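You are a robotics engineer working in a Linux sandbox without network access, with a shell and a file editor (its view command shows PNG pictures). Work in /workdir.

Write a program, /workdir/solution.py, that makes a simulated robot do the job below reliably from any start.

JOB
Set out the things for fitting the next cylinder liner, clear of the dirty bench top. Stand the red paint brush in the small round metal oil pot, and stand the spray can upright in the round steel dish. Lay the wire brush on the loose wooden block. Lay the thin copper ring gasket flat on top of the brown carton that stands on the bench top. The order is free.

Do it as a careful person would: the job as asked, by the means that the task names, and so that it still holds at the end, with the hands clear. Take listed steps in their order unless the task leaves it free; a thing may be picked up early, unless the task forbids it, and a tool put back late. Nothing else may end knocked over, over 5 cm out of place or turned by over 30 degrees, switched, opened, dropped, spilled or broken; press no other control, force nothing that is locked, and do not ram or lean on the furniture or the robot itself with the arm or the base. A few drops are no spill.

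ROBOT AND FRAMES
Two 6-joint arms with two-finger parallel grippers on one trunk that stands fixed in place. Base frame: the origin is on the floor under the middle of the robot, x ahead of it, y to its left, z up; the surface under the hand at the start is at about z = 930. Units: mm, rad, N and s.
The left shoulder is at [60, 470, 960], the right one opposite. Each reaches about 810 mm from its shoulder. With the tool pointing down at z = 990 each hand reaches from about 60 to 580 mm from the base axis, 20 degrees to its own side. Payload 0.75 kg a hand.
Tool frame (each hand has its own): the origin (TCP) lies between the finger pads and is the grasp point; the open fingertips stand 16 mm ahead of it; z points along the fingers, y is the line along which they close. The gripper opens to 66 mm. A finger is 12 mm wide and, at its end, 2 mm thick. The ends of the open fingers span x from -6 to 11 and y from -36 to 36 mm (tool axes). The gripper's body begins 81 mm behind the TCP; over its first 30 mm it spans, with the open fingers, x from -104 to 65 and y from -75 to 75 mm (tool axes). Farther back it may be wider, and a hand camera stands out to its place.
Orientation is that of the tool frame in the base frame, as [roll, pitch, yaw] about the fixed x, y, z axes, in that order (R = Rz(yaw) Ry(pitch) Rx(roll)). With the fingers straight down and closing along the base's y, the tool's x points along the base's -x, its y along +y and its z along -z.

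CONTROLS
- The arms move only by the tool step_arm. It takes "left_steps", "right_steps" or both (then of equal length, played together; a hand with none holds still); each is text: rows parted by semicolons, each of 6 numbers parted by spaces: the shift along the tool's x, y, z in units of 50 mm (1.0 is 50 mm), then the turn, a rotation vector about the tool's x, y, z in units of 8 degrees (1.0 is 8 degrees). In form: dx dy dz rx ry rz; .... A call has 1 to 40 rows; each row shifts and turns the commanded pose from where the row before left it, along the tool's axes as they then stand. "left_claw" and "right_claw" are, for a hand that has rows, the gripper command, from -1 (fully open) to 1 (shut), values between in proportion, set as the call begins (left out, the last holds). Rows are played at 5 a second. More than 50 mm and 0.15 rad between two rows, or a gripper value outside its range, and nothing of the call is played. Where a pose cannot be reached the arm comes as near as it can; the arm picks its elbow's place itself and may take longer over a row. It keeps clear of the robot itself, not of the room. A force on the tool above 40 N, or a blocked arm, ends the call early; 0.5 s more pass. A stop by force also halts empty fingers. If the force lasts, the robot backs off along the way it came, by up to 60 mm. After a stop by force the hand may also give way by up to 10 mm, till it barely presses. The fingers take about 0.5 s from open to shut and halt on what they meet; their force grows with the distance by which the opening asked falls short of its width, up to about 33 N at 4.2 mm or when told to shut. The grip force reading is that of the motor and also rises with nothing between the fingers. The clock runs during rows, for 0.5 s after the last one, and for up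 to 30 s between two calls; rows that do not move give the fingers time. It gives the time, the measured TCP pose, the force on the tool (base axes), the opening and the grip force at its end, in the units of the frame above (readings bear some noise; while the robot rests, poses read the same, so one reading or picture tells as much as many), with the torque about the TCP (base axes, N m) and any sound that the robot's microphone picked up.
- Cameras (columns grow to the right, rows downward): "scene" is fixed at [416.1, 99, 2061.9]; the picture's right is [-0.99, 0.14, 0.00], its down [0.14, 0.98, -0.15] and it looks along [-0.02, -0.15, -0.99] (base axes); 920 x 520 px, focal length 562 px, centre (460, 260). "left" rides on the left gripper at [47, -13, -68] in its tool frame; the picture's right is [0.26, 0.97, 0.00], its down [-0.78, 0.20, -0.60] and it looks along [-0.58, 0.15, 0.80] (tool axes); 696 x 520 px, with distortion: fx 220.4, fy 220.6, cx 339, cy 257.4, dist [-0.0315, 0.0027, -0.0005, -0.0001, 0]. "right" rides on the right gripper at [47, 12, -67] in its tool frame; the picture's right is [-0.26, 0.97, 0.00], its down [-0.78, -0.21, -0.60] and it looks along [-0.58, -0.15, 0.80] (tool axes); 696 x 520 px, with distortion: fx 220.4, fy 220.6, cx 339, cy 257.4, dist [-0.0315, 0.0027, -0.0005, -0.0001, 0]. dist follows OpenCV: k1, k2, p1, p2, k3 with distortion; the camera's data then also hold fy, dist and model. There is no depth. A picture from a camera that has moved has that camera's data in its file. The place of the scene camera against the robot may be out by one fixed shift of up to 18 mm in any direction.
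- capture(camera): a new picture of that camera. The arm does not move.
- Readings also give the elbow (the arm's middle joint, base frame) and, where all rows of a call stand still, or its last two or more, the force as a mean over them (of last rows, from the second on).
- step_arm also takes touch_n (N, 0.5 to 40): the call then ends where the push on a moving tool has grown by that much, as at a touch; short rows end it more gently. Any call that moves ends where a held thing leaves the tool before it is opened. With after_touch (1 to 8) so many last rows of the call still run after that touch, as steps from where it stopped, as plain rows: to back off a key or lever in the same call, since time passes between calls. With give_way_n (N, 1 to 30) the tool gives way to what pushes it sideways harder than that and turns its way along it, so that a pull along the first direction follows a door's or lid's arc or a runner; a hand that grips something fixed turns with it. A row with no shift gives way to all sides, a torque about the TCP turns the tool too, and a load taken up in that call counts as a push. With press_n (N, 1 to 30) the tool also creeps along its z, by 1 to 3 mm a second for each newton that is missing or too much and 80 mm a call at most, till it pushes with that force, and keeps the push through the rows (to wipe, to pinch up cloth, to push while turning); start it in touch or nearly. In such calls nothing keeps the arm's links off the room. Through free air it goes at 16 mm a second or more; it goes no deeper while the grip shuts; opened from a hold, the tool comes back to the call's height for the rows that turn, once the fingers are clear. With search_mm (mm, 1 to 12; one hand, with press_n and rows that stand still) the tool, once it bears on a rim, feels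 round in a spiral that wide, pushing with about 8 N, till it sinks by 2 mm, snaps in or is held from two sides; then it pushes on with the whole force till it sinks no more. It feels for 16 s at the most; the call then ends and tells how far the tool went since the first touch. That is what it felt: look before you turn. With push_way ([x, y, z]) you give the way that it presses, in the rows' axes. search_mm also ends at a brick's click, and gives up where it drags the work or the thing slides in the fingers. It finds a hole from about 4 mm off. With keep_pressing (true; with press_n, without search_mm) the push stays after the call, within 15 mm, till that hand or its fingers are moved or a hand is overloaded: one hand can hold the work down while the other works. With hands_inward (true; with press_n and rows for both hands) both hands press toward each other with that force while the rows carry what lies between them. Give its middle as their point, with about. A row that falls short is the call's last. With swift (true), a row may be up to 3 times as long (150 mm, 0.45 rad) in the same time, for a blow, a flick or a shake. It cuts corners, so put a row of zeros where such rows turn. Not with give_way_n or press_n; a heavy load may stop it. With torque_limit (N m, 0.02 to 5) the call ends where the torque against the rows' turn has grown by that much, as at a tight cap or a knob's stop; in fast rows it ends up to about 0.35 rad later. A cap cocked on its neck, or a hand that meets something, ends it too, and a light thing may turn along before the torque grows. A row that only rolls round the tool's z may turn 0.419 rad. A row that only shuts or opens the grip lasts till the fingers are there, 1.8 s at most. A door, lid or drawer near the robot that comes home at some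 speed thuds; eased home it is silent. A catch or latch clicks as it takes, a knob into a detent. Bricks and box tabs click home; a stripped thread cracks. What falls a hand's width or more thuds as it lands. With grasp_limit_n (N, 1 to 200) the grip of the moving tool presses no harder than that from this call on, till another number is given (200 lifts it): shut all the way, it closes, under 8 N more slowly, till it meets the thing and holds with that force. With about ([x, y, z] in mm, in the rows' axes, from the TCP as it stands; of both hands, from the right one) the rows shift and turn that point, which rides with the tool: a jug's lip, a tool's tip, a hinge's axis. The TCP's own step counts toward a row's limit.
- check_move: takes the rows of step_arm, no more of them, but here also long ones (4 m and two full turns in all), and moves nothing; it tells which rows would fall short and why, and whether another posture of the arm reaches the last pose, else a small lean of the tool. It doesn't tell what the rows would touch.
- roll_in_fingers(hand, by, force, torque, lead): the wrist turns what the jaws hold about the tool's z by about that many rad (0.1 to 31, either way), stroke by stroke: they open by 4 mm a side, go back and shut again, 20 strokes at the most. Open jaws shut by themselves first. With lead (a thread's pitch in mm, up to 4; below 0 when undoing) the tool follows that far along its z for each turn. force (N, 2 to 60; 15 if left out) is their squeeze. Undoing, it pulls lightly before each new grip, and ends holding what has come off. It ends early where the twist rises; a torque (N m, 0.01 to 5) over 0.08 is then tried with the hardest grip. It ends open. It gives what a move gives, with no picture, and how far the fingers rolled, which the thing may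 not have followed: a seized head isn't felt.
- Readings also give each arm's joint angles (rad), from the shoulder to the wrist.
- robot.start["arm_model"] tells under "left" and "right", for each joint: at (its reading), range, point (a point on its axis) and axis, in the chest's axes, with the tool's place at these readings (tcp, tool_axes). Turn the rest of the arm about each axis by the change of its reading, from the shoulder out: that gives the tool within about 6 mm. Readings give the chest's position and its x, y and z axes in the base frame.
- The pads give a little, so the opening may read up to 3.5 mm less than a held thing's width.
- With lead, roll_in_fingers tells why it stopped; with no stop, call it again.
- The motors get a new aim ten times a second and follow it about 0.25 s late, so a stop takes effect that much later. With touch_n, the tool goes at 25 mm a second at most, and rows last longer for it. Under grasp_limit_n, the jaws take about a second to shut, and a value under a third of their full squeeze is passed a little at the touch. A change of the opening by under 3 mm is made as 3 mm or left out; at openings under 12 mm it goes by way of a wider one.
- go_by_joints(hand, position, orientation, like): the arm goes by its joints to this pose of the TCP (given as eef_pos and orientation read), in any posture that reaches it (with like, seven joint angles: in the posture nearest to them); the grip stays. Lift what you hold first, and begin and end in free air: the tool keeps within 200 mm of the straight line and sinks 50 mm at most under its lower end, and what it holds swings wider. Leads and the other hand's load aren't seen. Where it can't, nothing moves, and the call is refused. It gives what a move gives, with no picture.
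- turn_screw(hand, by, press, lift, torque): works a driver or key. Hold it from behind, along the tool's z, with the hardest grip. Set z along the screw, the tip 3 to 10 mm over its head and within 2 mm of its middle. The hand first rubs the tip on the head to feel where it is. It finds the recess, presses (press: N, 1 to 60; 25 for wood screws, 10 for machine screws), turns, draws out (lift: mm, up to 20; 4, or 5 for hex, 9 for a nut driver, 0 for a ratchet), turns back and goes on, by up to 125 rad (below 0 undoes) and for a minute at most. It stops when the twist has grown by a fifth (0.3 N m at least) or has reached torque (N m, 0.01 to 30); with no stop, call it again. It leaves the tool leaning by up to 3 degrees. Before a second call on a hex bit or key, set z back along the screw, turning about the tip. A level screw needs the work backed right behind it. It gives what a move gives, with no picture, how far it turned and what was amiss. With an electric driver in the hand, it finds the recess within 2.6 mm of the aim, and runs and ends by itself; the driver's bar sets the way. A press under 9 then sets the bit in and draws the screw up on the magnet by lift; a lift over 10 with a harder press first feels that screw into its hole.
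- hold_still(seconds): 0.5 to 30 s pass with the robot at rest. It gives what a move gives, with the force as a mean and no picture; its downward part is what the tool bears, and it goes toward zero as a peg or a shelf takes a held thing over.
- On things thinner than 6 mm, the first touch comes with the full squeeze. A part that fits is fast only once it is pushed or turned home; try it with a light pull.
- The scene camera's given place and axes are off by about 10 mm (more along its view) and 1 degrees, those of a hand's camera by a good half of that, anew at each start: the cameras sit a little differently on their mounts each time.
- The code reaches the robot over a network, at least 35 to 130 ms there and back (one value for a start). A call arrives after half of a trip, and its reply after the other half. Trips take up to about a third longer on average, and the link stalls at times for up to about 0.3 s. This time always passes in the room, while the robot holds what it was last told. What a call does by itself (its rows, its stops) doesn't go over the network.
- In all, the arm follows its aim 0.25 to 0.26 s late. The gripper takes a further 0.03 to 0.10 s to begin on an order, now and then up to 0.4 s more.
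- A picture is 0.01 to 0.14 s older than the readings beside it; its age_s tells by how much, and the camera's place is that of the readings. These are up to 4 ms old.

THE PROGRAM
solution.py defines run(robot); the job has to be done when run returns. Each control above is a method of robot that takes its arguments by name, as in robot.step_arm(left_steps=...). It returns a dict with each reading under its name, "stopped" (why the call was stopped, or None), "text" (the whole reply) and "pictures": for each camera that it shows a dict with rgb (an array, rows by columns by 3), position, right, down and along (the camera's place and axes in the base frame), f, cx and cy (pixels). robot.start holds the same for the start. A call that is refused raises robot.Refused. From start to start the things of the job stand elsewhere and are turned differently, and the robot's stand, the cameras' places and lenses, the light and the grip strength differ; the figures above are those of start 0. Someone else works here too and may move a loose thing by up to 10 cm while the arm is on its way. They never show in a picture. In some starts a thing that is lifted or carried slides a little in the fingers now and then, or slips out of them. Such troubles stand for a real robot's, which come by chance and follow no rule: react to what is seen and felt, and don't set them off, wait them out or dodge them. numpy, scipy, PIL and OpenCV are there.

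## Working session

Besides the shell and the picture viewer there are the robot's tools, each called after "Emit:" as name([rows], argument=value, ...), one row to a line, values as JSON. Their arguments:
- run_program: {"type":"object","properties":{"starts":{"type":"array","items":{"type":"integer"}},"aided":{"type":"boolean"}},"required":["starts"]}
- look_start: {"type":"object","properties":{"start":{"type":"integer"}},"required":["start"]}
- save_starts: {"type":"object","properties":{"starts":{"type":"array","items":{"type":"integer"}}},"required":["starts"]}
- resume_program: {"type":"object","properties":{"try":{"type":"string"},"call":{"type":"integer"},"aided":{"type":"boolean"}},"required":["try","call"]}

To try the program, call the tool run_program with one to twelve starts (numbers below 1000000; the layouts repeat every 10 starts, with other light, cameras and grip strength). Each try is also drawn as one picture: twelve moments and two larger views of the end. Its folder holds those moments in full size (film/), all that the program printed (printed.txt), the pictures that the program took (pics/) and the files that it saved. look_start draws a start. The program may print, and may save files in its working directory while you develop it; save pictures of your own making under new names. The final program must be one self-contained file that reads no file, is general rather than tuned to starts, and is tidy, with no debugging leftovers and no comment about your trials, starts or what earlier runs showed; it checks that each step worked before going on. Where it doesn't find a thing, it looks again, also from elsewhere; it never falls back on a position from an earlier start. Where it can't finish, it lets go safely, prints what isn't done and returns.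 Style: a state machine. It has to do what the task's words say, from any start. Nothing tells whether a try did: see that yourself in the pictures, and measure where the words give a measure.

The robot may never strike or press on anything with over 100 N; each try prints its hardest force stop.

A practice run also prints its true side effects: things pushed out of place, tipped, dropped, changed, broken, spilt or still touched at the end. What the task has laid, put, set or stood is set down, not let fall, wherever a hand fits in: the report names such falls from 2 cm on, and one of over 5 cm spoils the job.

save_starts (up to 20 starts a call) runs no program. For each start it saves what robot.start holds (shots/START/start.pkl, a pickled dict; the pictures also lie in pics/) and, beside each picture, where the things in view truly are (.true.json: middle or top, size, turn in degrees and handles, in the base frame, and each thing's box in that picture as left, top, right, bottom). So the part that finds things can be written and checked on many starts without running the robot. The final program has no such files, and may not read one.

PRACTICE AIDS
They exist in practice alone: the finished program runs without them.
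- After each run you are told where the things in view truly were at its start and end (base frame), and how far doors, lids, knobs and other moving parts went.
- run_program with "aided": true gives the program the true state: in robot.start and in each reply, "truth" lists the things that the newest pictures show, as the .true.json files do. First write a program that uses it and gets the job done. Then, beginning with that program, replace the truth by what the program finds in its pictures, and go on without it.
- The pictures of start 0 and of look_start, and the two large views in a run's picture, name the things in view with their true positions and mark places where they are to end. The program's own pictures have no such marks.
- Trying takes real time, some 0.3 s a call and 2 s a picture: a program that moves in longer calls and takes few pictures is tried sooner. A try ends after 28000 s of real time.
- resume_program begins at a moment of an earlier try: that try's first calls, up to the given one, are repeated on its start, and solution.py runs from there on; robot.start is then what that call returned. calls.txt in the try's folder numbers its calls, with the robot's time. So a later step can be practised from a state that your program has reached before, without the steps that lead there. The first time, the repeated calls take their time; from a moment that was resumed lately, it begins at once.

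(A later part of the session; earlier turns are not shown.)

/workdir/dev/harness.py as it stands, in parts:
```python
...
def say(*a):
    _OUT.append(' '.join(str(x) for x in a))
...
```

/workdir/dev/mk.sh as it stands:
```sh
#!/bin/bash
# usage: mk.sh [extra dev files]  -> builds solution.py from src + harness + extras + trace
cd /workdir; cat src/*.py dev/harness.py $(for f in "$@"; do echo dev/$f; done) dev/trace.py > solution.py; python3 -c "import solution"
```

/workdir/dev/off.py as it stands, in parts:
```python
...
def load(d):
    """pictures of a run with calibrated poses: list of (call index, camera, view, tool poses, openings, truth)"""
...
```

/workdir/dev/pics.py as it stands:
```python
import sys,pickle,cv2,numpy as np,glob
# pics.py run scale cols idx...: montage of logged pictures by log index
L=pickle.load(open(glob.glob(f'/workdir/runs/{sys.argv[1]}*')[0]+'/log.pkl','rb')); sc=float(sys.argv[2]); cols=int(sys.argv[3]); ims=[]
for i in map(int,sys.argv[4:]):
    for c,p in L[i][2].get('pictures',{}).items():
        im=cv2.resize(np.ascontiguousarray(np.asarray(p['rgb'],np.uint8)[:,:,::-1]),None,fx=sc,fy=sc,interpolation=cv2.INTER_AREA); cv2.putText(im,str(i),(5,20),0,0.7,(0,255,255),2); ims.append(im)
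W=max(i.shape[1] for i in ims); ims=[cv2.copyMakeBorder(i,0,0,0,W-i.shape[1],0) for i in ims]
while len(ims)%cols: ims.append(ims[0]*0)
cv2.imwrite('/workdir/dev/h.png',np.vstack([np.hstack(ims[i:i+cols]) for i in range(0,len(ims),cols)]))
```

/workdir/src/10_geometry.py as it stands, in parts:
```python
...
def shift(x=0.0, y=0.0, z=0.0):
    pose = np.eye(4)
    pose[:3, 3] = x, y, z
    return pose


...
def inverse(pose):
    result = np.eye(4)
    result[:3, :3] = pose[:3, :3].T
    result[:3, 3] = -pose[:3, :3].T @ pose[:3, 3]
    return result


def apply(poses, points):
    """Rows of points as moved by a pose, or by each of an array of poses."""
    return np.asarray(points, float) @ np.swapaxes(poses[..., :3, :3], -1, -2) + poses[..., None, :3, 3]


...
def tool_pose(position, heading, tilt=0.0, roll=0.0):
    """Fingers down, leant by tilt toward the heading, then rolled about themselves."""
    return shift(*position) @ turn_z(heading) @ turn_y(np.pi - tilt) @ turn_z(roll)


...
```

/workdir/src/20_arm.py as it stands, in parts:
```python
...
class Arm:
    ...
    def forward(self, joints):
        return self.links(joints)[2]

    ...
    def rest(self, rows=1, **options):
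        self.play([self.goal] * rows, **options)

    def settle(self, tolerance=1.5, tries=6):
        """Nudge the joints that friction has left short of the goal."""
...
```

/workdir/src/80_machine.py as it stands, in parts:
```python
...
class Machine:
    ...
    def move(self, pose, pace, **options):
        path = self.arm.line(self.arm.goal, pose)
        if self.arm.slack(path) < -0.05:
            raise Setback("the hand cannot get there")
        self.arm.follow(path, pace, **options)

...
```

```bash
cd /workdir; python3 dev/pics.py 007_start3 0.8 2 158 168 169 173; python3 - <<'EOF'
import pickle
L=pickle.load(open('/workdir/runs/007_start3/log.pkl','rb'))
for i in range(160,178):
    n,k,r=L[i]
    print(i,n,r.get('time_s'),[ (t['name'],t['centre'],t['tilt']) for t in r.get('truth',[]) or [] if t['name'] in('copper gasket','liner seals box')],{a:b for a,b in r.items() if not any(x in a for x in('left_','right_','chest','pictures','truth','model','mark','time'))})
EOF
```

```text
160 step_arm 273.4 [('copper gasket', [276.0, 150.0, 931.0], 0), ('liner seals box', [540.0, 150.0, 965.0], 0)] {'stopped': None, "left joints allow a turn about the tool's z of": [0.873, -1.92]}
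161 step_arm 274.1 [('copper gasket', [276.0, 150.0, 931.0], 0), ('liner seals box', [540.0, 150.0, 965.0], 0)] {'stopped': None, "left joints allow a turn about the tool's z of": [1.047, -1.92]}
162 step_arm 274.9 [('copper gasket', [276.0, 150.0, 931.0], 0), ('liner seals box', [540.0, 150.0, 965.0], 0)] {'stopped': None, "left joints allow a turn about the tool's z of": [1.047, -1.92]}
163 capture None [('copper gasket', [276.0, 150.0, 931.0], 0), ('liner seals box', [540.0, 150.0, 965.0], 0)] {'stopped': None, 'taken': ''}
164 capture None [('copper gasket', [276.0, 150.0, 931.0], 0), ('liner seals box', [540.0, 150.0, 965.0], 0)] {'stopped': None, 'taken': ''}
165 step_arm 276.9 [('copper gasket', [276.0, 150.0, 931.0], 0), ('liner seals box', [540.0, 150.0, 965.0], 0)] {'stopped': None, "left joints allow a turn about the tool's z of": [1.047, -1.92]}
166 step_arm 278.3 [('copper gasket', [277.0, 150.0, 932.0], 1), ('liner seals box', [540.0, 150.0, 965.0], 0)] {'stopped': None, "left joints allow a turn about the tool's z of": [1.047, -1.92]}
167 step_arm 286.9 [('copper gasket', [472.0, 146.0, 1001.0], 32), ('liner seals box', [648.0, 147.0, 965.0], 0)] {'stopped': None, "left joints allow a turn about the tool's z of": [3.665, -2.269]}
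168 capture None [('copper gasket', [472.0, 146.0, 1000.0], 32), ('liner seals box', [648.0, 147.0, 965.0], 0)] {'stopped': None, 'taken': ''}
169 capture None [('copper gasket', [472.0, 146.0, 1000.0], 32), ('liner seals box', [648.0, 147.0, 965.0], 0)] {'stopped': None, 'taken': ''}
170 step_arm 289.3 [('copper gasket', [467.0, 146.0, 981.0], 32), ('liner seals box', [647.0, 147.0, 965.0], 0)] {'stopped': None, "left joints allow a turn about the tool's z of": [3.665, -2.269]}
171 step_arm 291.3 [('copper gasket', [429.0, 150.0, 982.0], 32), ('liner seals box', [647.0, 147.0, 965.0], 0)] {'stopped': None, "left joints allow a turn about the tool's z of": [3.665, -2.269]}
172 step_arm 299.2 [('copper gasket', [397.0, 235.0, 931.0], 180), ('liner seals box', [647.0, 147.0, 965.0], 0)] {'stopped': None, "left joints allow a turn about the tool's z of": [2.967, -2.967]}
173 capture None [('copper gasket', [397.0, 235.0, 931.0], 180), ('liner seals box', [647.0, 147.0, 965.0], 0)] {'stopped': None, 'taken': ''}
174 step_arm 304.7 [('copper gasket', [397.0, 235.0, 931.0], 180), ('liner seals box', [647.0, 147.0, 965.0], 0)] {'stopped': None, "left joints allow a turn about the tool's z of": [2.269, -3.84]}
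175 capture None [('copper gasket', [397.0, 235.0, 931.0], 180), ('liner seals box', [647.0, 147.0, 965.0], 0)] {'stopped': None, 'taken': ''}
176 capture None [('copper gasket', [397.0, 235.0, 931.0], 180), ('liner seals box', [647.0, 147.0, 965.0], 0)] {'stopped': None, 'taken': ''}
177 step_arm 307.1 [('copper gasket', [397.0, 235.0, 931.0], 180), ('liner seals box', [647.0, 147.0, 965.0], 0)] {'stopped': None, "left joints allow a turn about the tool's z of": [2.269, -3.84]}
```

View /workdir/dev/h.png

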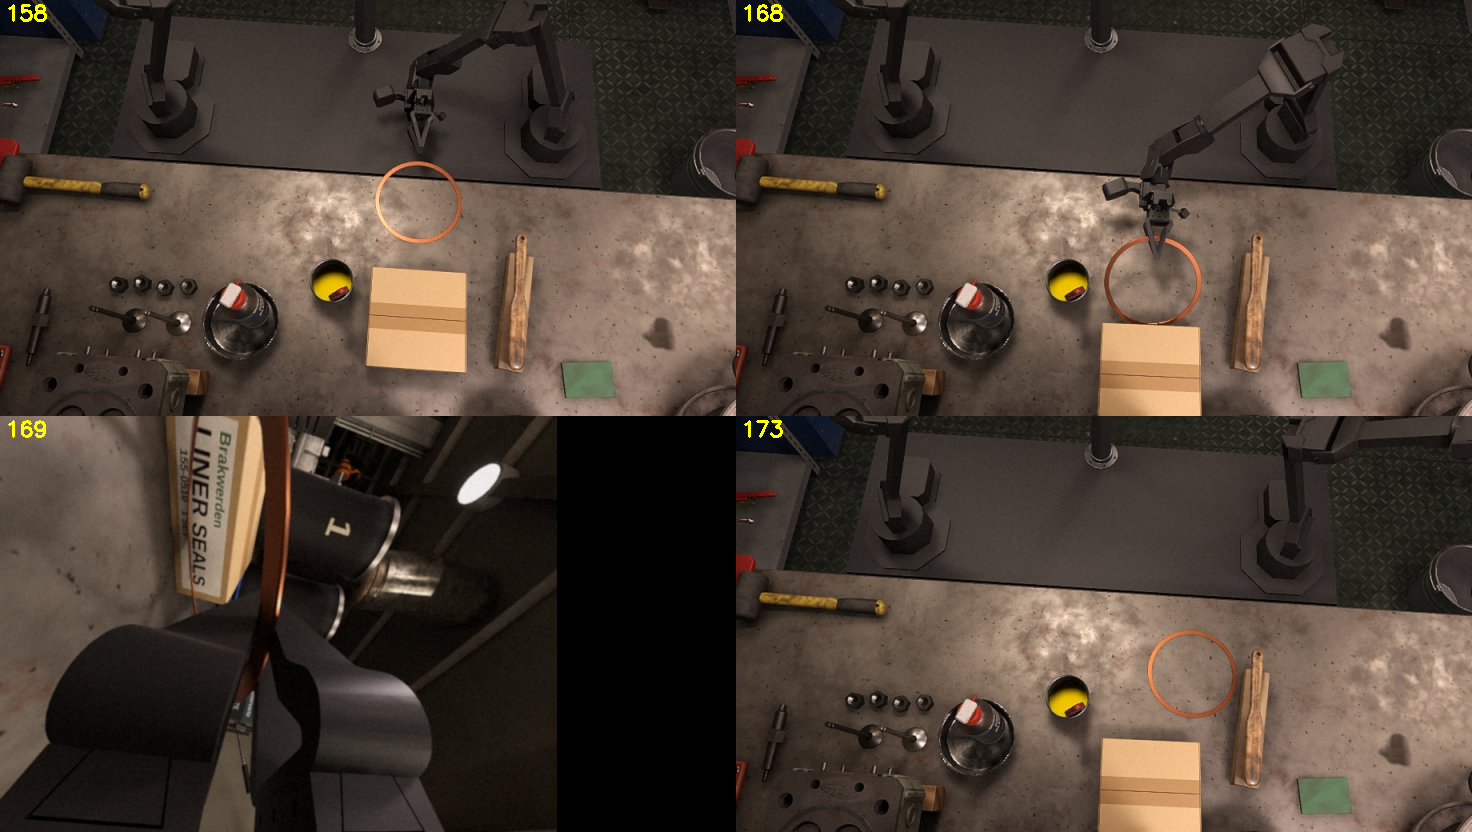

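```bash
cd /workdir; cat > dev/x1.py <<'EOF'

def tr(m,n): 
    t=m.robot.known[n]; P=m.arm.pose; say('      T',t['centre'],'yaw',t['yaw'],'tilt',t['tilt'],t['foot_top_z'],'in tool',apply(inverse(P),[t['centre']])[0].round(1))
def experiment(m):
    a=m.arm; G=a.forward(a.goal)
    for z in range(10,120,10):
        m.move(shift(z=z)@G,9); tr(m,'copper gasket')
    for x in range(20,80,20):
        m.move(shift(x=x,z=110)@G,9); tr(m,'copper gasket')
    for i in range(4): a.rest(20); tr(m,'copper gasket')
EOF
echo '{"run":"007_start3","call":166}' > dev/resume.json; dev/mk.sh truthsight.py x1.py; sed -n '/LayWireBrush/,$p' runs/007_start4/notes.txt | cut -c1-150 | grep -v '^ *[0-9]* . 1 t' | grep -v '== choose\|== survey' | sed -n '1,22p;50,84p'; grep 'truth paint' runs/007_start4/notes.txt
```

```text
== approach 104 LayWireBrush left
   105 l 19 t 187.4 [ 475.   440.9 1036.8] err [ 0.1 -3.5 -1.2] [-1.  -0.1 -0.2] F [0.1, -0.5, 6.3] w 48.4 0.0  
    truth wire brush [488.0, 468.0, 950.0] -119.0 0 [930.0, 970.0] [[525.0, 534.0, 963.0]]
== grasp 107 LayWireBrush left
   108 l 8 t 189.7 [474.7 441.  989.9] err [-0.2 -3.4 -0.1] [-1.  0.  0.] F [2.3, -1.3, 5.7] w 48.4 0.0  
    truth wire brush [487.0, 556.0, 950.0] -118.0 0 [930.0, 970.0] [[522.0, 624.0, 963.0]]
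   114 l 6 t 193.8 [473.4 443.4 968.9] err [-1.5 -0.9  0.9] [ 0.1  0.1 -0.1] F [1.9, 0.1, 6.2] w 48.4 0.1  
   115 l 3 t 195.2 [473.2 443.3 967.7] err [-1.7 -1.  -0.3] [ 0.1  0.  -0.1] F [2.8, 0.4, 6.1] w 0.0 23.8  
!! SETBACK grasp the fingers missed the wire brush
== recover 115 LayWireBrush left
    truth wire brush [487.0, 556.0, 950.0] -118.0 0 [930.0, 970.0] [[522.0, 624.0, 963.0]]
   118 l 3 t 197.1 [472.8 443.1 967.8] err [-2.1 -1.2 -0.2] [ 0.1  0.1 -0.1] F [-7.5, 0.5, -3.8] w 47.8 0.1  
   119 l 7 t 199.1 [ 474.9  443.2 1007.2] err [-0.  -1.1 -0.8] [-0.1  0.3 -0.1] F [0.2, -0.6, -9.5] w 47.8 0.0  
   120 l 19 t 203.8 [ 156.   688.8 1235.9] err [-2.1 -0.2  0.9] [-0.4 -0.8 -0.6] F [4.0, 6.5, 11.2] w 47.8 0.1  
== approach 121 LayWireBrush left
   122 l 25 t 210.4 [ 470.2  524.3 1034.2] err [-1.3 -2.6 -3.8] [-1.2  0.2 -0.2] F [-6.7, -0.5, 0.0] w 47.8 0.1  
    truth wire brush [487.0, 556.0, 950.0] -118.0 0 [930.0, 970.0] [[522.0, 624.0, 963.0]]
== grasp 124 LayWireBrush left
   125 l 8 t 212.7 [471.3 525.1 988.6] err [-0.2 -1.7 -1.4] [-1.1 -0.  -0.5] F [2.5, 0.4, 6.4] w 47.8 0.0  
    truth wire brush [487.0, 556.0, 950.0] -118.0 0 [930.0, 970.0] [[522.0, 624.0, 963.0]]
   130 l 6 t 216.1 [472.  526.6 967.1] err [ 0.5 -0.3 -0.9] [ 0.3 -0.  -0.4] F [2.1, 0.0, 7.1] w 47.8 0.2  
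   131 l 3 t 217.4 [472.2 526.8 966.7] err [ 0.7 -0.1 -1.3] [ 0.3 -0.  -0.4] F [2.9, 0.9, 8.8] w 29.1 31.0  
== release 163 DrawRingOut left
   164 l 3 t 268.7 [182.7 146.3 945.7] err [ 0.9 -0.3 -1.1] [-0.4 -0.2  0.2] F [-1.0, 0.4, -0.4] w 30.4 0.0  
    truth copper gasket [279.0, 145.0, 931.0] -94.0 0 [930.0, 932.0] 
   167 l 10 t 271.4 [ 182.8  147.9 1015.7] err [ 1.1  0.6 -1. ] [-0.  -0.2  0.6] F [1.2, -1.1, -8.9] w 30.4 0.0  
   168 l 26 t 277.1 [ 153.8  688.5 1236.8] err [-4.3 -0.5  1.8] [ 0.3 -1.   0.8] F [1.3, 0.6, 4.0] w 30.4 0.2  
== approach 169 LayRing left
   171 l 33 t 289.4 [142.4 139.5 929.2] err [ 3.4 -2.5 -1.8] [-0.2 -0.3 -0. ] F [3.4, 3.4, 4.7] w 36.4 0.1  
    truth copper gasket [279.0, 145.0, 931.0] -94.0 0 [930.0, 932.0] 
== grasp 173 LayRing left
   174 l 5 t 291.1 [165.2 138.7 931.3] err [ 3.2 -3.3  0.3] [-0.2 -0.3  0.1] F [-5.3, -10.2, -8.9] w 36.4 0.0  
    truth copper gasket [279.0, 145.0, 931.0] -94.0 0 [930.0, 932.0] 
   179 l 6 t 294.6 [183.8 142.2 931.2] err [-0.2  0.2  0.2] [-0.2 -0.2 -0. ] F [-3.6, -10.0, -8.4] w 36.4 0.0  
   180 l 3 t 295.9 [184.2 142.3 931.6] err [0.2 0.3 0.6] [-0.3 -0.3 -0. ] F [-2.3, -3.4, -0.2] w 0.0 26.0  
!! SETBACK grasp the fingers missed the copper ring
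== recover 180 LayRing left
    truth copper gasket [279.0, 145.0, 932.0] -94.0 1 [930.0, 934.0] 
   183 l 3 t 297.4 [184.5 142.3 931.3] err [0.5 0.3 0.3] [-0.4 -0.2 -0. ] F [-3.1, -6.4, -8.2] w 36.0 0.0  
   184 l 7 t 299.4 [143.4 141.8 933.1] err [-0.6 -0.2  2.1] [-0.3 -0.   0.3] F [5.1, 10.4, 4.8] w 36.0 0.1  
   186 l 33 t 310.3 [ 153.8  686.5 1237.3] err [-4.2 -2.5  2.3] [ 0.2 -0.9 -0.5] F [2.4, 3.0, 8.0] w 36.0 0.1  
== approach 187 LayRing left
   189 l 33 t 322.9 [140.7 139.5 933.2] err [ 1.7 -2.5  2.2] [-0.6 -0.2  0. ] F [-0.2, -3.5, 3.9] w 36.0 0.1  
    truth copper gasket [279.0, 145.0, 931.0] -94.0 0 [930.0, 932.0] 
== grasp 191 LayRing left
   192 l 5 t 324.6 [162.9 140.  930.9] err [ 0.9 -2.  -0.1] [-0.  -0.3  0.1] F [-4.1, -11.1, -9.9] w 36.0 0.0  
    truth copper gasket [279.0, 145.0, 931.0] -94.0 0 [930.0, 932.0] 
   196 l 6 t 327.2 [185.9 141.6 931.7] err [ 1.9 -0.4  0.7] [-0.1 -0.2  0.1] F [-4.1, -11.4, -10.2] w 36.0 0.1  
   197 l 3 t 328.6 [186.2 141.6 932.3] err [ 2.2 -0.4  1.3] [-0.2 -0.4 -0.1] F [-3.8, -10.1, -1.1] w 0.0 26.6  
!! SETBACK grasp the fingers missed the copper ring
== recover 197 LayRing left
    truth copper gasket [279.0, 144.0, 931.0] -94.0 0 [930.0, 932.0] 
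   200 l 3 t 330.0 [186.5 141.6 931.8] err [ 2.5 -0.4  0.8] [-0.2 -0.2 -0.2] F [-2.6, -5.4, -8.5] w 36.0 0.1  
   201 l 7 t 332.0 [145.5 141.8 930.7] err [ 1.5 -0.2 -0.3] [-0.2 -0.1  0.3] F [3.2, 6.7, 2.7] w 36.0 0.0  
   203 l 33 t 343.1 [ 153.6  685.6 1235.2] err [-4.4 -3.4  0.2] [-0.  -1.  -0.4] F [-0.5, -6.1, -6.1] w 36.0 0.1  
== approach 204 LayRing left
   206 l 33 t 355.5 [139.9 140.7 931.2] err [ 0.9 -0.3  0.2] [-0.7 -0.3  0.1] F [-0.3, -1.2, 4.9] w 36.0 0.0  
    truth paint brush [340.0, -78.0, 937.0] -112.0 0 [930.0, 943.0] [[359.0, -30.0, 936.0]]
    truth paint brush [340.0, -78.0, 937.0] -112.0 0 [930.0, 943.0] [[359.0, -30.0, 936.0]]
    truth paint brush [516.0, -11.0, 1032.0] 9.0 93 [943.0, 1121.0] [[512.0, -12.0, 1083.0]]
    truth paint brush [516.0, -10.0, 1023.0] 8.0 94 [934.0, 1112.0] [[512.0, -11.0, 1074.0]]
    truth paint brush [508.0, -4.0, 992.0] -37.0 141 [931.0, 1053.0] [[477.0, 20.0, 1025.0]]
```

Emit:
resume_program(try="007_start3", call=166, aided=true)

```text
start 3: the program ran to its end; ended at 317 s after 18 calls; force stops 0; side effects: gasket is still touched; picture: runs/008_start3/film.png
truly, at the start (base frame, mm): paint brush middle [290.0, -91.0, 937.0], turned 107.0 degrees; oil pot middle [476.0, -23.0, 960.0], turned -61.0 degrees; spray can middle [351.0, -263.0, 1029.0], turned 143.0 degrees; steel parts dish middle [564.0, -197.0, 951.0], turned 2.0 degrees; wire brush middle [446.0, 498.0, 950.0], turned -34.0 degrees; wooden block middle [508.0, 351.0, 950.0], turned -7.0 degrees; copper gasket middle [309.0, 154.0, 931.0], turned 10.0 degrees; liner seals box middle [540.0, 150.0, 965.0], turned -90.0 degrees; spray button middle [351.0, -262.0, 1138.0], slid to -0.0 (shut 0.0, open 4.0);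 rubber mallet middle [300.0, -600.0, 959.0], turned -90.0 degrees; head nut middle [506.0, -464.0, 940.0], turned -39.0 degrees; head nut middle [500.0, -416.0, 940.0], turned -56.0 degrees; head nut middle [506.0, -368.0, 940.0], turned -73.0 degrees; exhaust valve middle [575.0, -420.0, 1024.0], turned -90.0 degrees; head nut middle [500.0, -320.0, 940.0], turned -90.0 degrees; inlet valve middle [575.0, -330.0, 1024.0], turned -90.0 degrees
truly, at the end (base frame, mm): paint brush middle [505.0, -4.0, 1021.0], turned -147.0 degrees; oil pot middle [476.0, -23.0, 960.0], turned -61.0 degrees; spray can middle [542.0, -178.0, 1043.0], turned -164.0 degrees; steel parts dish middle [564.0, -197.0, 951.0], turned 2.0 degrees; wire brush middle [492.0, 346.0, 990.0], turned -4.0 degrees; wooden block middle [508.0, 351.0, 950.0], turned -7.0 degrees; copper gasket middle [331.0, 154.0, 1024.0], turned 8.0 degrees; liner seals box middle [540.0, 150.0, 965.0], turned -90.0 degrees; vice jaw middle [205.0, -840.0, 1000.0], slid to 0.0 (shut 0.0, open 80.0); vice screw bar middle [130.0, -840.0, 976.0], turned to 0.0 degrees (shut 0.0, open 200.0); rubber mallet middle [300.0, -600.0, 959.0], turned -90.0 degrees; spanner drawer middle [372.0, -185.0, 800.0], slid to 0.0 (shut 0.0, open 340.0)
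truly, parts that move: spray button slides from 0 (shut) to 4 (open) mm: -0 at the start, -0 to -0 on the way, -0 at the end; vice jaw slides from 0 (shut) to 80 (open) mm: 0 at the start, 0 to 0 on the way, 0 at the end; vice screw bar turns from 0 (shut) to 200 (open) degrees: 0 at the start, 0 to 0 on the way, 0 at the end; spanner drawer slides from 0 (shut) to 340 (open) mm: 0 at the start, 0 to 0 on the way, 0 at the end; reel drum turns from 0 (shut) to 360 (open) degrees: -0 at the start, -0 to -0 on the way, -0 at the end
```

```bash
cd /workdir; cut -c1-150 runs/008_start3/notes.txt
```

```text
   167 l 4 t 279.7 [182.5 147.7 941.1] err [1.5 0.7 0.1] [ 0.4 -0.5 -0.1] F [-1.9, -9.2, -11.6] w 1.1 25.0  
      T [277.0, 152.0, 937.0] yaw 8.0 tilt 4 [929.0, 945.0] in tool [ 4.6 -4.9 94.5]
   168 l 4 t 281.1 [182.4 148.1 951. ] err [1.4 1.1 0. ] [ 0.4 -0.2 -0. ] F [-1.5, -11.2, -11.6] w 1.1 25.5  
      T [277.0, 153.0, 944.0] yaw 8.0 tilt 6 [932.0, 956.0] in tool [ 4.9 -7.4 94.6]
   169 l 4 t 282.4 [182.2 148.3 960. ] err [ 1.2  1.3 -1. ] [ 0.5 -0.2 -0.1] F [-1.6, -10.8, -10.2] w 1.1 24.7  
      T [274.0, 153.0, 947.0] yaw 8.0 tilt 10 [927.0, 967.0] in tool [  4.7 -13.3  91.8]
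   170 l 4 t 283.8 [182.2 148.5 970.2] err [ 1.2  1.5 -0.8] [ 0.4 -0.1  0. ] F [-1.1, -3.2, -10.4] w 1.1 24.6  
      T [274.0, 154.0, 956.0] yaw 8.0 tilt 10 [935.0, 977.0] in tool [  5.3 -14.5  91.7]
   171 l 4 t 285.2 [181.9 147.2 981.5] err [0.9 0.2 0.5] [-0.  -0.3  0.1] F [0.7, 2.1, -10.9] w 1.1 25.3  
      T [273.0, 152.0, 967.0] yaw 8.0 tilt 10 [947.0, 988.0] in tool [  4.6 -14.9  91.1]
   172 l 4 t 286.6 [181.7 147.1 991. ] err [0.7 0.1 0. ] [ 0.1 -0.2  0.1] F [0.5, 3.1, -10.2] w 1.1 24.7  
      T [273.0, 153.0, 977.0] yaw 8.0 tilt 11 [956.0, 998.0] in tool [  5.8 -14.4  91.3]
   173 l 4 t 288.0 [ 181.7  147.4 1000.7] err [ 0.7  0.4 -0.3] [ 0.1 -0.2  0.2] F [2.4, 2.9, -11.1] w 1.1 24.9  
      T [273.0, 153.0, 986.0] yaw 8.0 tilt 11 [965.0, 1007.0] in tool [  5.3 -15.   91.3]
   174 l 4 t 289.4 [ 181.8  148.2 1010.8] err [ 0.8  1.2 -0.2] [ 0.1 -0.   0.1] F [1.7, 2.1, -10.3] w 1.1 24.7  
      T [273.0, 154.0, 996.0] yaw 8.0 tilt 11 [975.0, 1017.0] in tool [  5.6 -14.9  91.2]
   175 l 4 t 290.7 [ 181.3  148.1 1020.7] err [ 0.3  1.1 -0.3] [0.2 0.  0.1] F [2.4, 1.9, -10.7] w 1.1 24.9  
      T [273.0, 154.0, 1006.0] yaw 8.0 tilt 11 [984.0, 1028.0] in tool [  5.6 -14.7  91.7]
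   176 l 4 t 292.1 [ 181.1  148.2 1030.9] err [ 0.1  1.2 -0.1] [0.1 0.1 0.1] F [1.5, -0.6, -9.9] w 1.1 25.2  
      T [273.0, 154.0, 1016.0] yaw 8.0 tilt 11 [994.0, 1037.0] in tool [  5.6 -14.8  91.9]
   177 l 4 t 293.5 [ 180.7  148.1 1040.6] err [-0.3  1.1 -0.4] [0.3 0.1 0.1] F [1.5, 2.6, -10.5] w 1.1 24.8  
      T [273.0, 154.0, 1025.0] yaw 8.0 tilt 11 [1003.0, 1047.0] in tool [  5.7 -15.5  92.3]
   178 l 5 t 295.1 [ 198.3  147.7 1040.2] err [-2.7  0.7 -0.8] [ 0.3 -0.  -0.3] F [-4.9, -13.7, -6.4] w 1.1 24.8  
      T [290.0, 153.0, 1025.0] yaw 8.0 tilt 11 [1003.0, 1047.0] in tool [  5.7 -15.3  91.6]
   179 l 5 t 296.7 [ 218.7  147.5 1039.9] err [-2.3  0.5 -1.1] [ 0.2  0.1 -0.3] F [-3.6, -14.8, -5.7] w 1.1 24.9  
      T [310.0, 153.0, 1024.0] yaw 8.0 tilt 11 [1002.0, 1046.0] in tool [  5.9 -15.8  91.3]
   180 l 5 t 298.3 [ 238.8  147.7 1039.2] err [-2.2  0.7 -1.8] [ 0.2  0.1 -0.3] F [-2.6, -14.2, -6.2] w 1.1 24.6  
      T [330.0, 153.0, 1024.0] yaw 8.0 tilt 11 [1001.0, 1046.0] in tool [  5.7 -15.1  91.2]
   181 l 20 t 302.9 [ 238.9  148.2 1039.2] err [-2.1  1.2 -1.8] [ 0.4  0.1 -0.3] F [-2.0, -10.8, -6.6] w 1.1 24.8  
      T [330.0, 153.0, 1024.0] yaw 8.0 tilt 11 [1001.0, 1046.0] in tool [  5.2 -15.1  91.1]
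   182 l 20 t 307.4 [ 239.1  148.7 1039.4] err [-1.9  1.7 -1.6] [ 0.4  0.1 -0.3] F [-2.8, -9.0, -5.7] w 1.1 25.3  
      T [331.0, 154.0, 1024.0] yaw 8.0 tilt 11 [1001.0, 1046.0] in tool [  5.7 -15.3  91.9]
   183 l 20 t 312.0 [ 239.3  148.9 1039.7] err [-1.7  1.9 -1.3] [ 0.2  0.1 -0.3] F [-2.2, -7.0, -6.5] w 1.1 25.4  
      T [331.0, 154.0, 1024.0] yaw 8.0 tilt 11 [1001.0, 1046.0] in tool [  5.5 -15.6  91.7]
   184 l 20 t 316.6 [ 239.4  149.  1040. ] err [-1.6  2.  -1. ] [ 0.2  0.1 -0.3] F [-1.1, -4.8, -5.5] w 1.1 24.7  
      T [331.0, 154.0, 1024.0] yaw 8.0 tilt 11 [1002.0, 1047.0] in tool [  5.4 -15.9  91.6]
cpu 0.149102705
```

```bash
cd /workdir; cat > dev/x1.py <<'EOF'

def tr(m,n,tag=''): 
    t=m.robot.known[n]; P=m.arm.pose; say('      T',tag,t['centre'],'yaw',t['yaw'],'tilt',t['tilt'],t['foot_top_z'],'in tool',apply(inverse(P),[t['centre']])[0].round(1),'w',m.arm.opening)
def experiment(m):
    a=m.arm; G0=a.forward(a.goal); roll=np.sign(tool_pose((0,0,0),0,np.pi/2,np.pi/2)[2,1]*G0[2,1])*np.pi/2
    for hold,dz,side in ((103,0,0),(101,0,0),(99,0,0),(97,0,0),(93,0,0),(90,0,0),(86,0,0),(105,0,0),(100,0,0)):
        c=np.array(m.robot.known['copper gasket']['centre'])
        G=tool_pose((c[0]-hold,c[1],931+dz),0,np.pi/2,roll)@shift(x=-3)
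        m.move(G,9); a.settle(1.0); a.rest(3,opening=0); tr(m,'copper gasket','hold %d shut'%hold)
        m.move(shift(z=55)@G,9); a.rest(8); tr(m,'copper gasket','up')
        m.move(G,9); a.rest(3,opening=25); m.move(G@shift(z=-10),9)
EOF
echo '{"run":"007_start3","call":159}' > dev/resume.json; dev/mk.sh truthsight.py x1.py
```

```text
(no output)
```

Emit:
resume_program(try="007_start3", call=159, aided=true)

```text
start 3: the program ran to its end; ended at 394 s after 74 calls; force stops 0; side effects: none; picture: runs/009_start3/film.png
truly, at the start (base frame, mm): paint brush middle [290.0, -91.0, 937.0], turned 107.0 degrees; oil pot middle [476.0, -23.0, 960.0], turned -61.0 degrees; spray can middle [351.0, -263.0, 1029.0], turned 143.0 degrees; steel parts dish middle [564.0, -197.0, 951.0], turned 2.0 degrees; wire brush middle [446.0, 498.0, 950.0], turned -34.0 degrees; wooden block middle [508.0, 351.0, 950.0], turned -7.0 degrees; copper gasket middle [309.0, 154.0, 931.0], turned 10.0 degrees; liner seals box middle [540.0, 150.0, 965.0], turned -90.0 degrees; spray button middle [351.0, -262.0, 1138.0], slid to -0.0 (shut 0.0, open 4.0); rubber mallet middle [300.0, -600.0, 959.0], turned -90.0 degrees; head nut middle [506.0, -464.0, 940.0], turned -39.0 degrees; head nut middle [500.0, -416.0, 940.0], turned -56.0 degrees; head nut middle [506.0, -368.0, 940.0], turned -73.0 degrees; exhaust valve middle [575.0, -420.0, 1024.0], turned -90.0 degrees; head nut middle [500.0, -320.0, 940.0], turned -90.0 degrees; inlet valve middle [575.0, -330.0, 1024.0], turned -90.0 degrees
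truly, at the end (base frame, mm): paint brush middle [505.0, -4.0, 1021.0], turned -147.0 degrees; oil pot middle [476.0, -23.0, 960.0], turned -61.0 degrees; spray can middle [542.0, -178.0, 1043.0], turned -164.0 degrees; steel parts dish middle [564.0, -197.0, 951.0], turned 2.0 degrees; wire brush middle [492.0, 346.0, 990.0], turned -4.0 degrees; wooden block middle [508.0, 351.0, 950.0], turned -7.0 degrees; copper gasket middle [276.0, 149.0, 931.0], turned 9.0 degrees; liner seals box middle [540.0, 150.0, 965.0], turned -90.0 degrees; vice jaw middle [205.0, -840.0, 1000.0], slid to 0.0 (shut 0.0, open 80.0); vice screw bar middle [130.0, -840.0, 976.0], turned to 0.0 degrees (shut 0.0, open 200.0); rubber mallet middle [300.0, -600.0, 959.0], turned -90.0 degrees; spanner drawer middle [372.0, -185.0, 800.0], slid to 0.0 (shut 0.0, open 340.0)
truly, parts that move: spray button slides from 0 (shut) to 4 (open) mm: -0 at the start, -0 to -0 on the way, -0 at the end; vice jaw slides from 0 (shut) to 80 (open) mm: 0 at the start, 0 to 0 on the way, 0 at the end; vice screw bar turns from 0 (shut) to 200 (open) degrees: 0 at the start, 0 to 0 on the way, 0 at the end; spanner drawer slides from 0 (shut) to 340 (open) mm: 0 at the start, 0 to 0 on the way, 0 at the end; reel drum turns from 0 (shut) to 360 (open) degrees: -0 at the start, -0 to -0 on the way, -0 at the end
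```

```bash
cd /workdir; grep ' T ' runs/009_start3/notes.txt | cut -c1-150
```

```text
      T hold 103 shut [276.0, 150.0, 932.0] yaw 8.0 tilt 0 [930.0, 934.0] in tool [  2.5   1.3 103.3] w 1.1
      T up [278.0, 149.0, 978.0] yaw 7.0 tilt 7 [965.0, 992.0] in tool [  4.  -10.3 106.3] w 1.5
      T hold 101 shut [278.0, 148.0, 932.0] yaw 7.0 tilt 0 [930.0, 934.0] in tool [  1.6   1.3 100.3] w 1.1
      T up [277.0, 147.0, 985.0] yaw 7.0 tilt 2 [980.0, 989.0] in tool [  2.6  -1.  101.1] w 1.1
      T hold 99 shut [277.0, 146.0, 932.0] yaw 7.0 tilt 0 [930.0, 934.0] in tool [ 3.   1.1 98.4] w 1.1
      T up [277.0, 148.0, 984.0] yaw 8.0 tilt 2 [979.0, 989.0] in tool [ 3.7 -1.9 98.8] w 1.1
      T hold 97 shut [277.0, 148.0, 932.0] yaw 8.0 tilt 1 [930.0, 934.0] in tool [ 3.8  0.4 96.2] w 1.1
      T up [277.0, 148.0, 984.0] yaw 8.0 tilt 3 [977.0, 990.0] in tool [ 4.5 -3.6 96.4] w 1.5
      T hold 93 shut [278.0, 148.0, 932.0] yaw 8.0 tilt 0 [930.0, 934.0] in tool [ 3.7  1.4 92.4] w 1.1
      T up [277.0, 150.0, 972.0] yaw 9.0 tilt 11 [951.0, 993.0] in tool [  4.6 -14.9  91.4] w 1.1
      T hold 90 shut [278.0, 149.0, 933.0] yaw 9.0 tilt 1 [930.0, 935.0] in tool [ 3.4  0.4 89.6] w 0.0
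      T up [278.0, 148.0, 979.0] yaw 9.0 tilt 6 [967.0, 992.0] in tool [ 4.3 -8.3 90.2] w 0.0
      T hold 86 shut [278.0, 149.0, 932.0] yaw 9.0 tilt 0 [930.0, 934.0] in tool [ 3.5  1.8 85.4] w 0.0
      T up [278.0, 148.0, 979.0] yaw 9.0 tilt 5 [968.0, 990.0] in tool [ 3.2 -6.6 85.7] w 0.0
      T hold 105 shut [278.0, 148.0, 932.0] yaw 9.0 tilt 1 [930.0, 935.0] in tool [  3.4   0.1 105. ] w 1.1
      T up [276.0, 148.0, 980.0] yaw 8.0 tilt 5 [970.0, 990.0] in tool [  4.5  -5.9 104.8] w 1.5
      T hold 100 shut [276.0, 148.0, 932.0] yaw 9.0 tilt 0 [930.0, 934.0] in tool [ 3.9  1.2 99.9] w 1.1
      T up [276.0, 148.0, 985.0] yaw 9.0 tilt 2 [981.0, 990.0] in tool [  4.   -1.2 100.7] w 1.1
```

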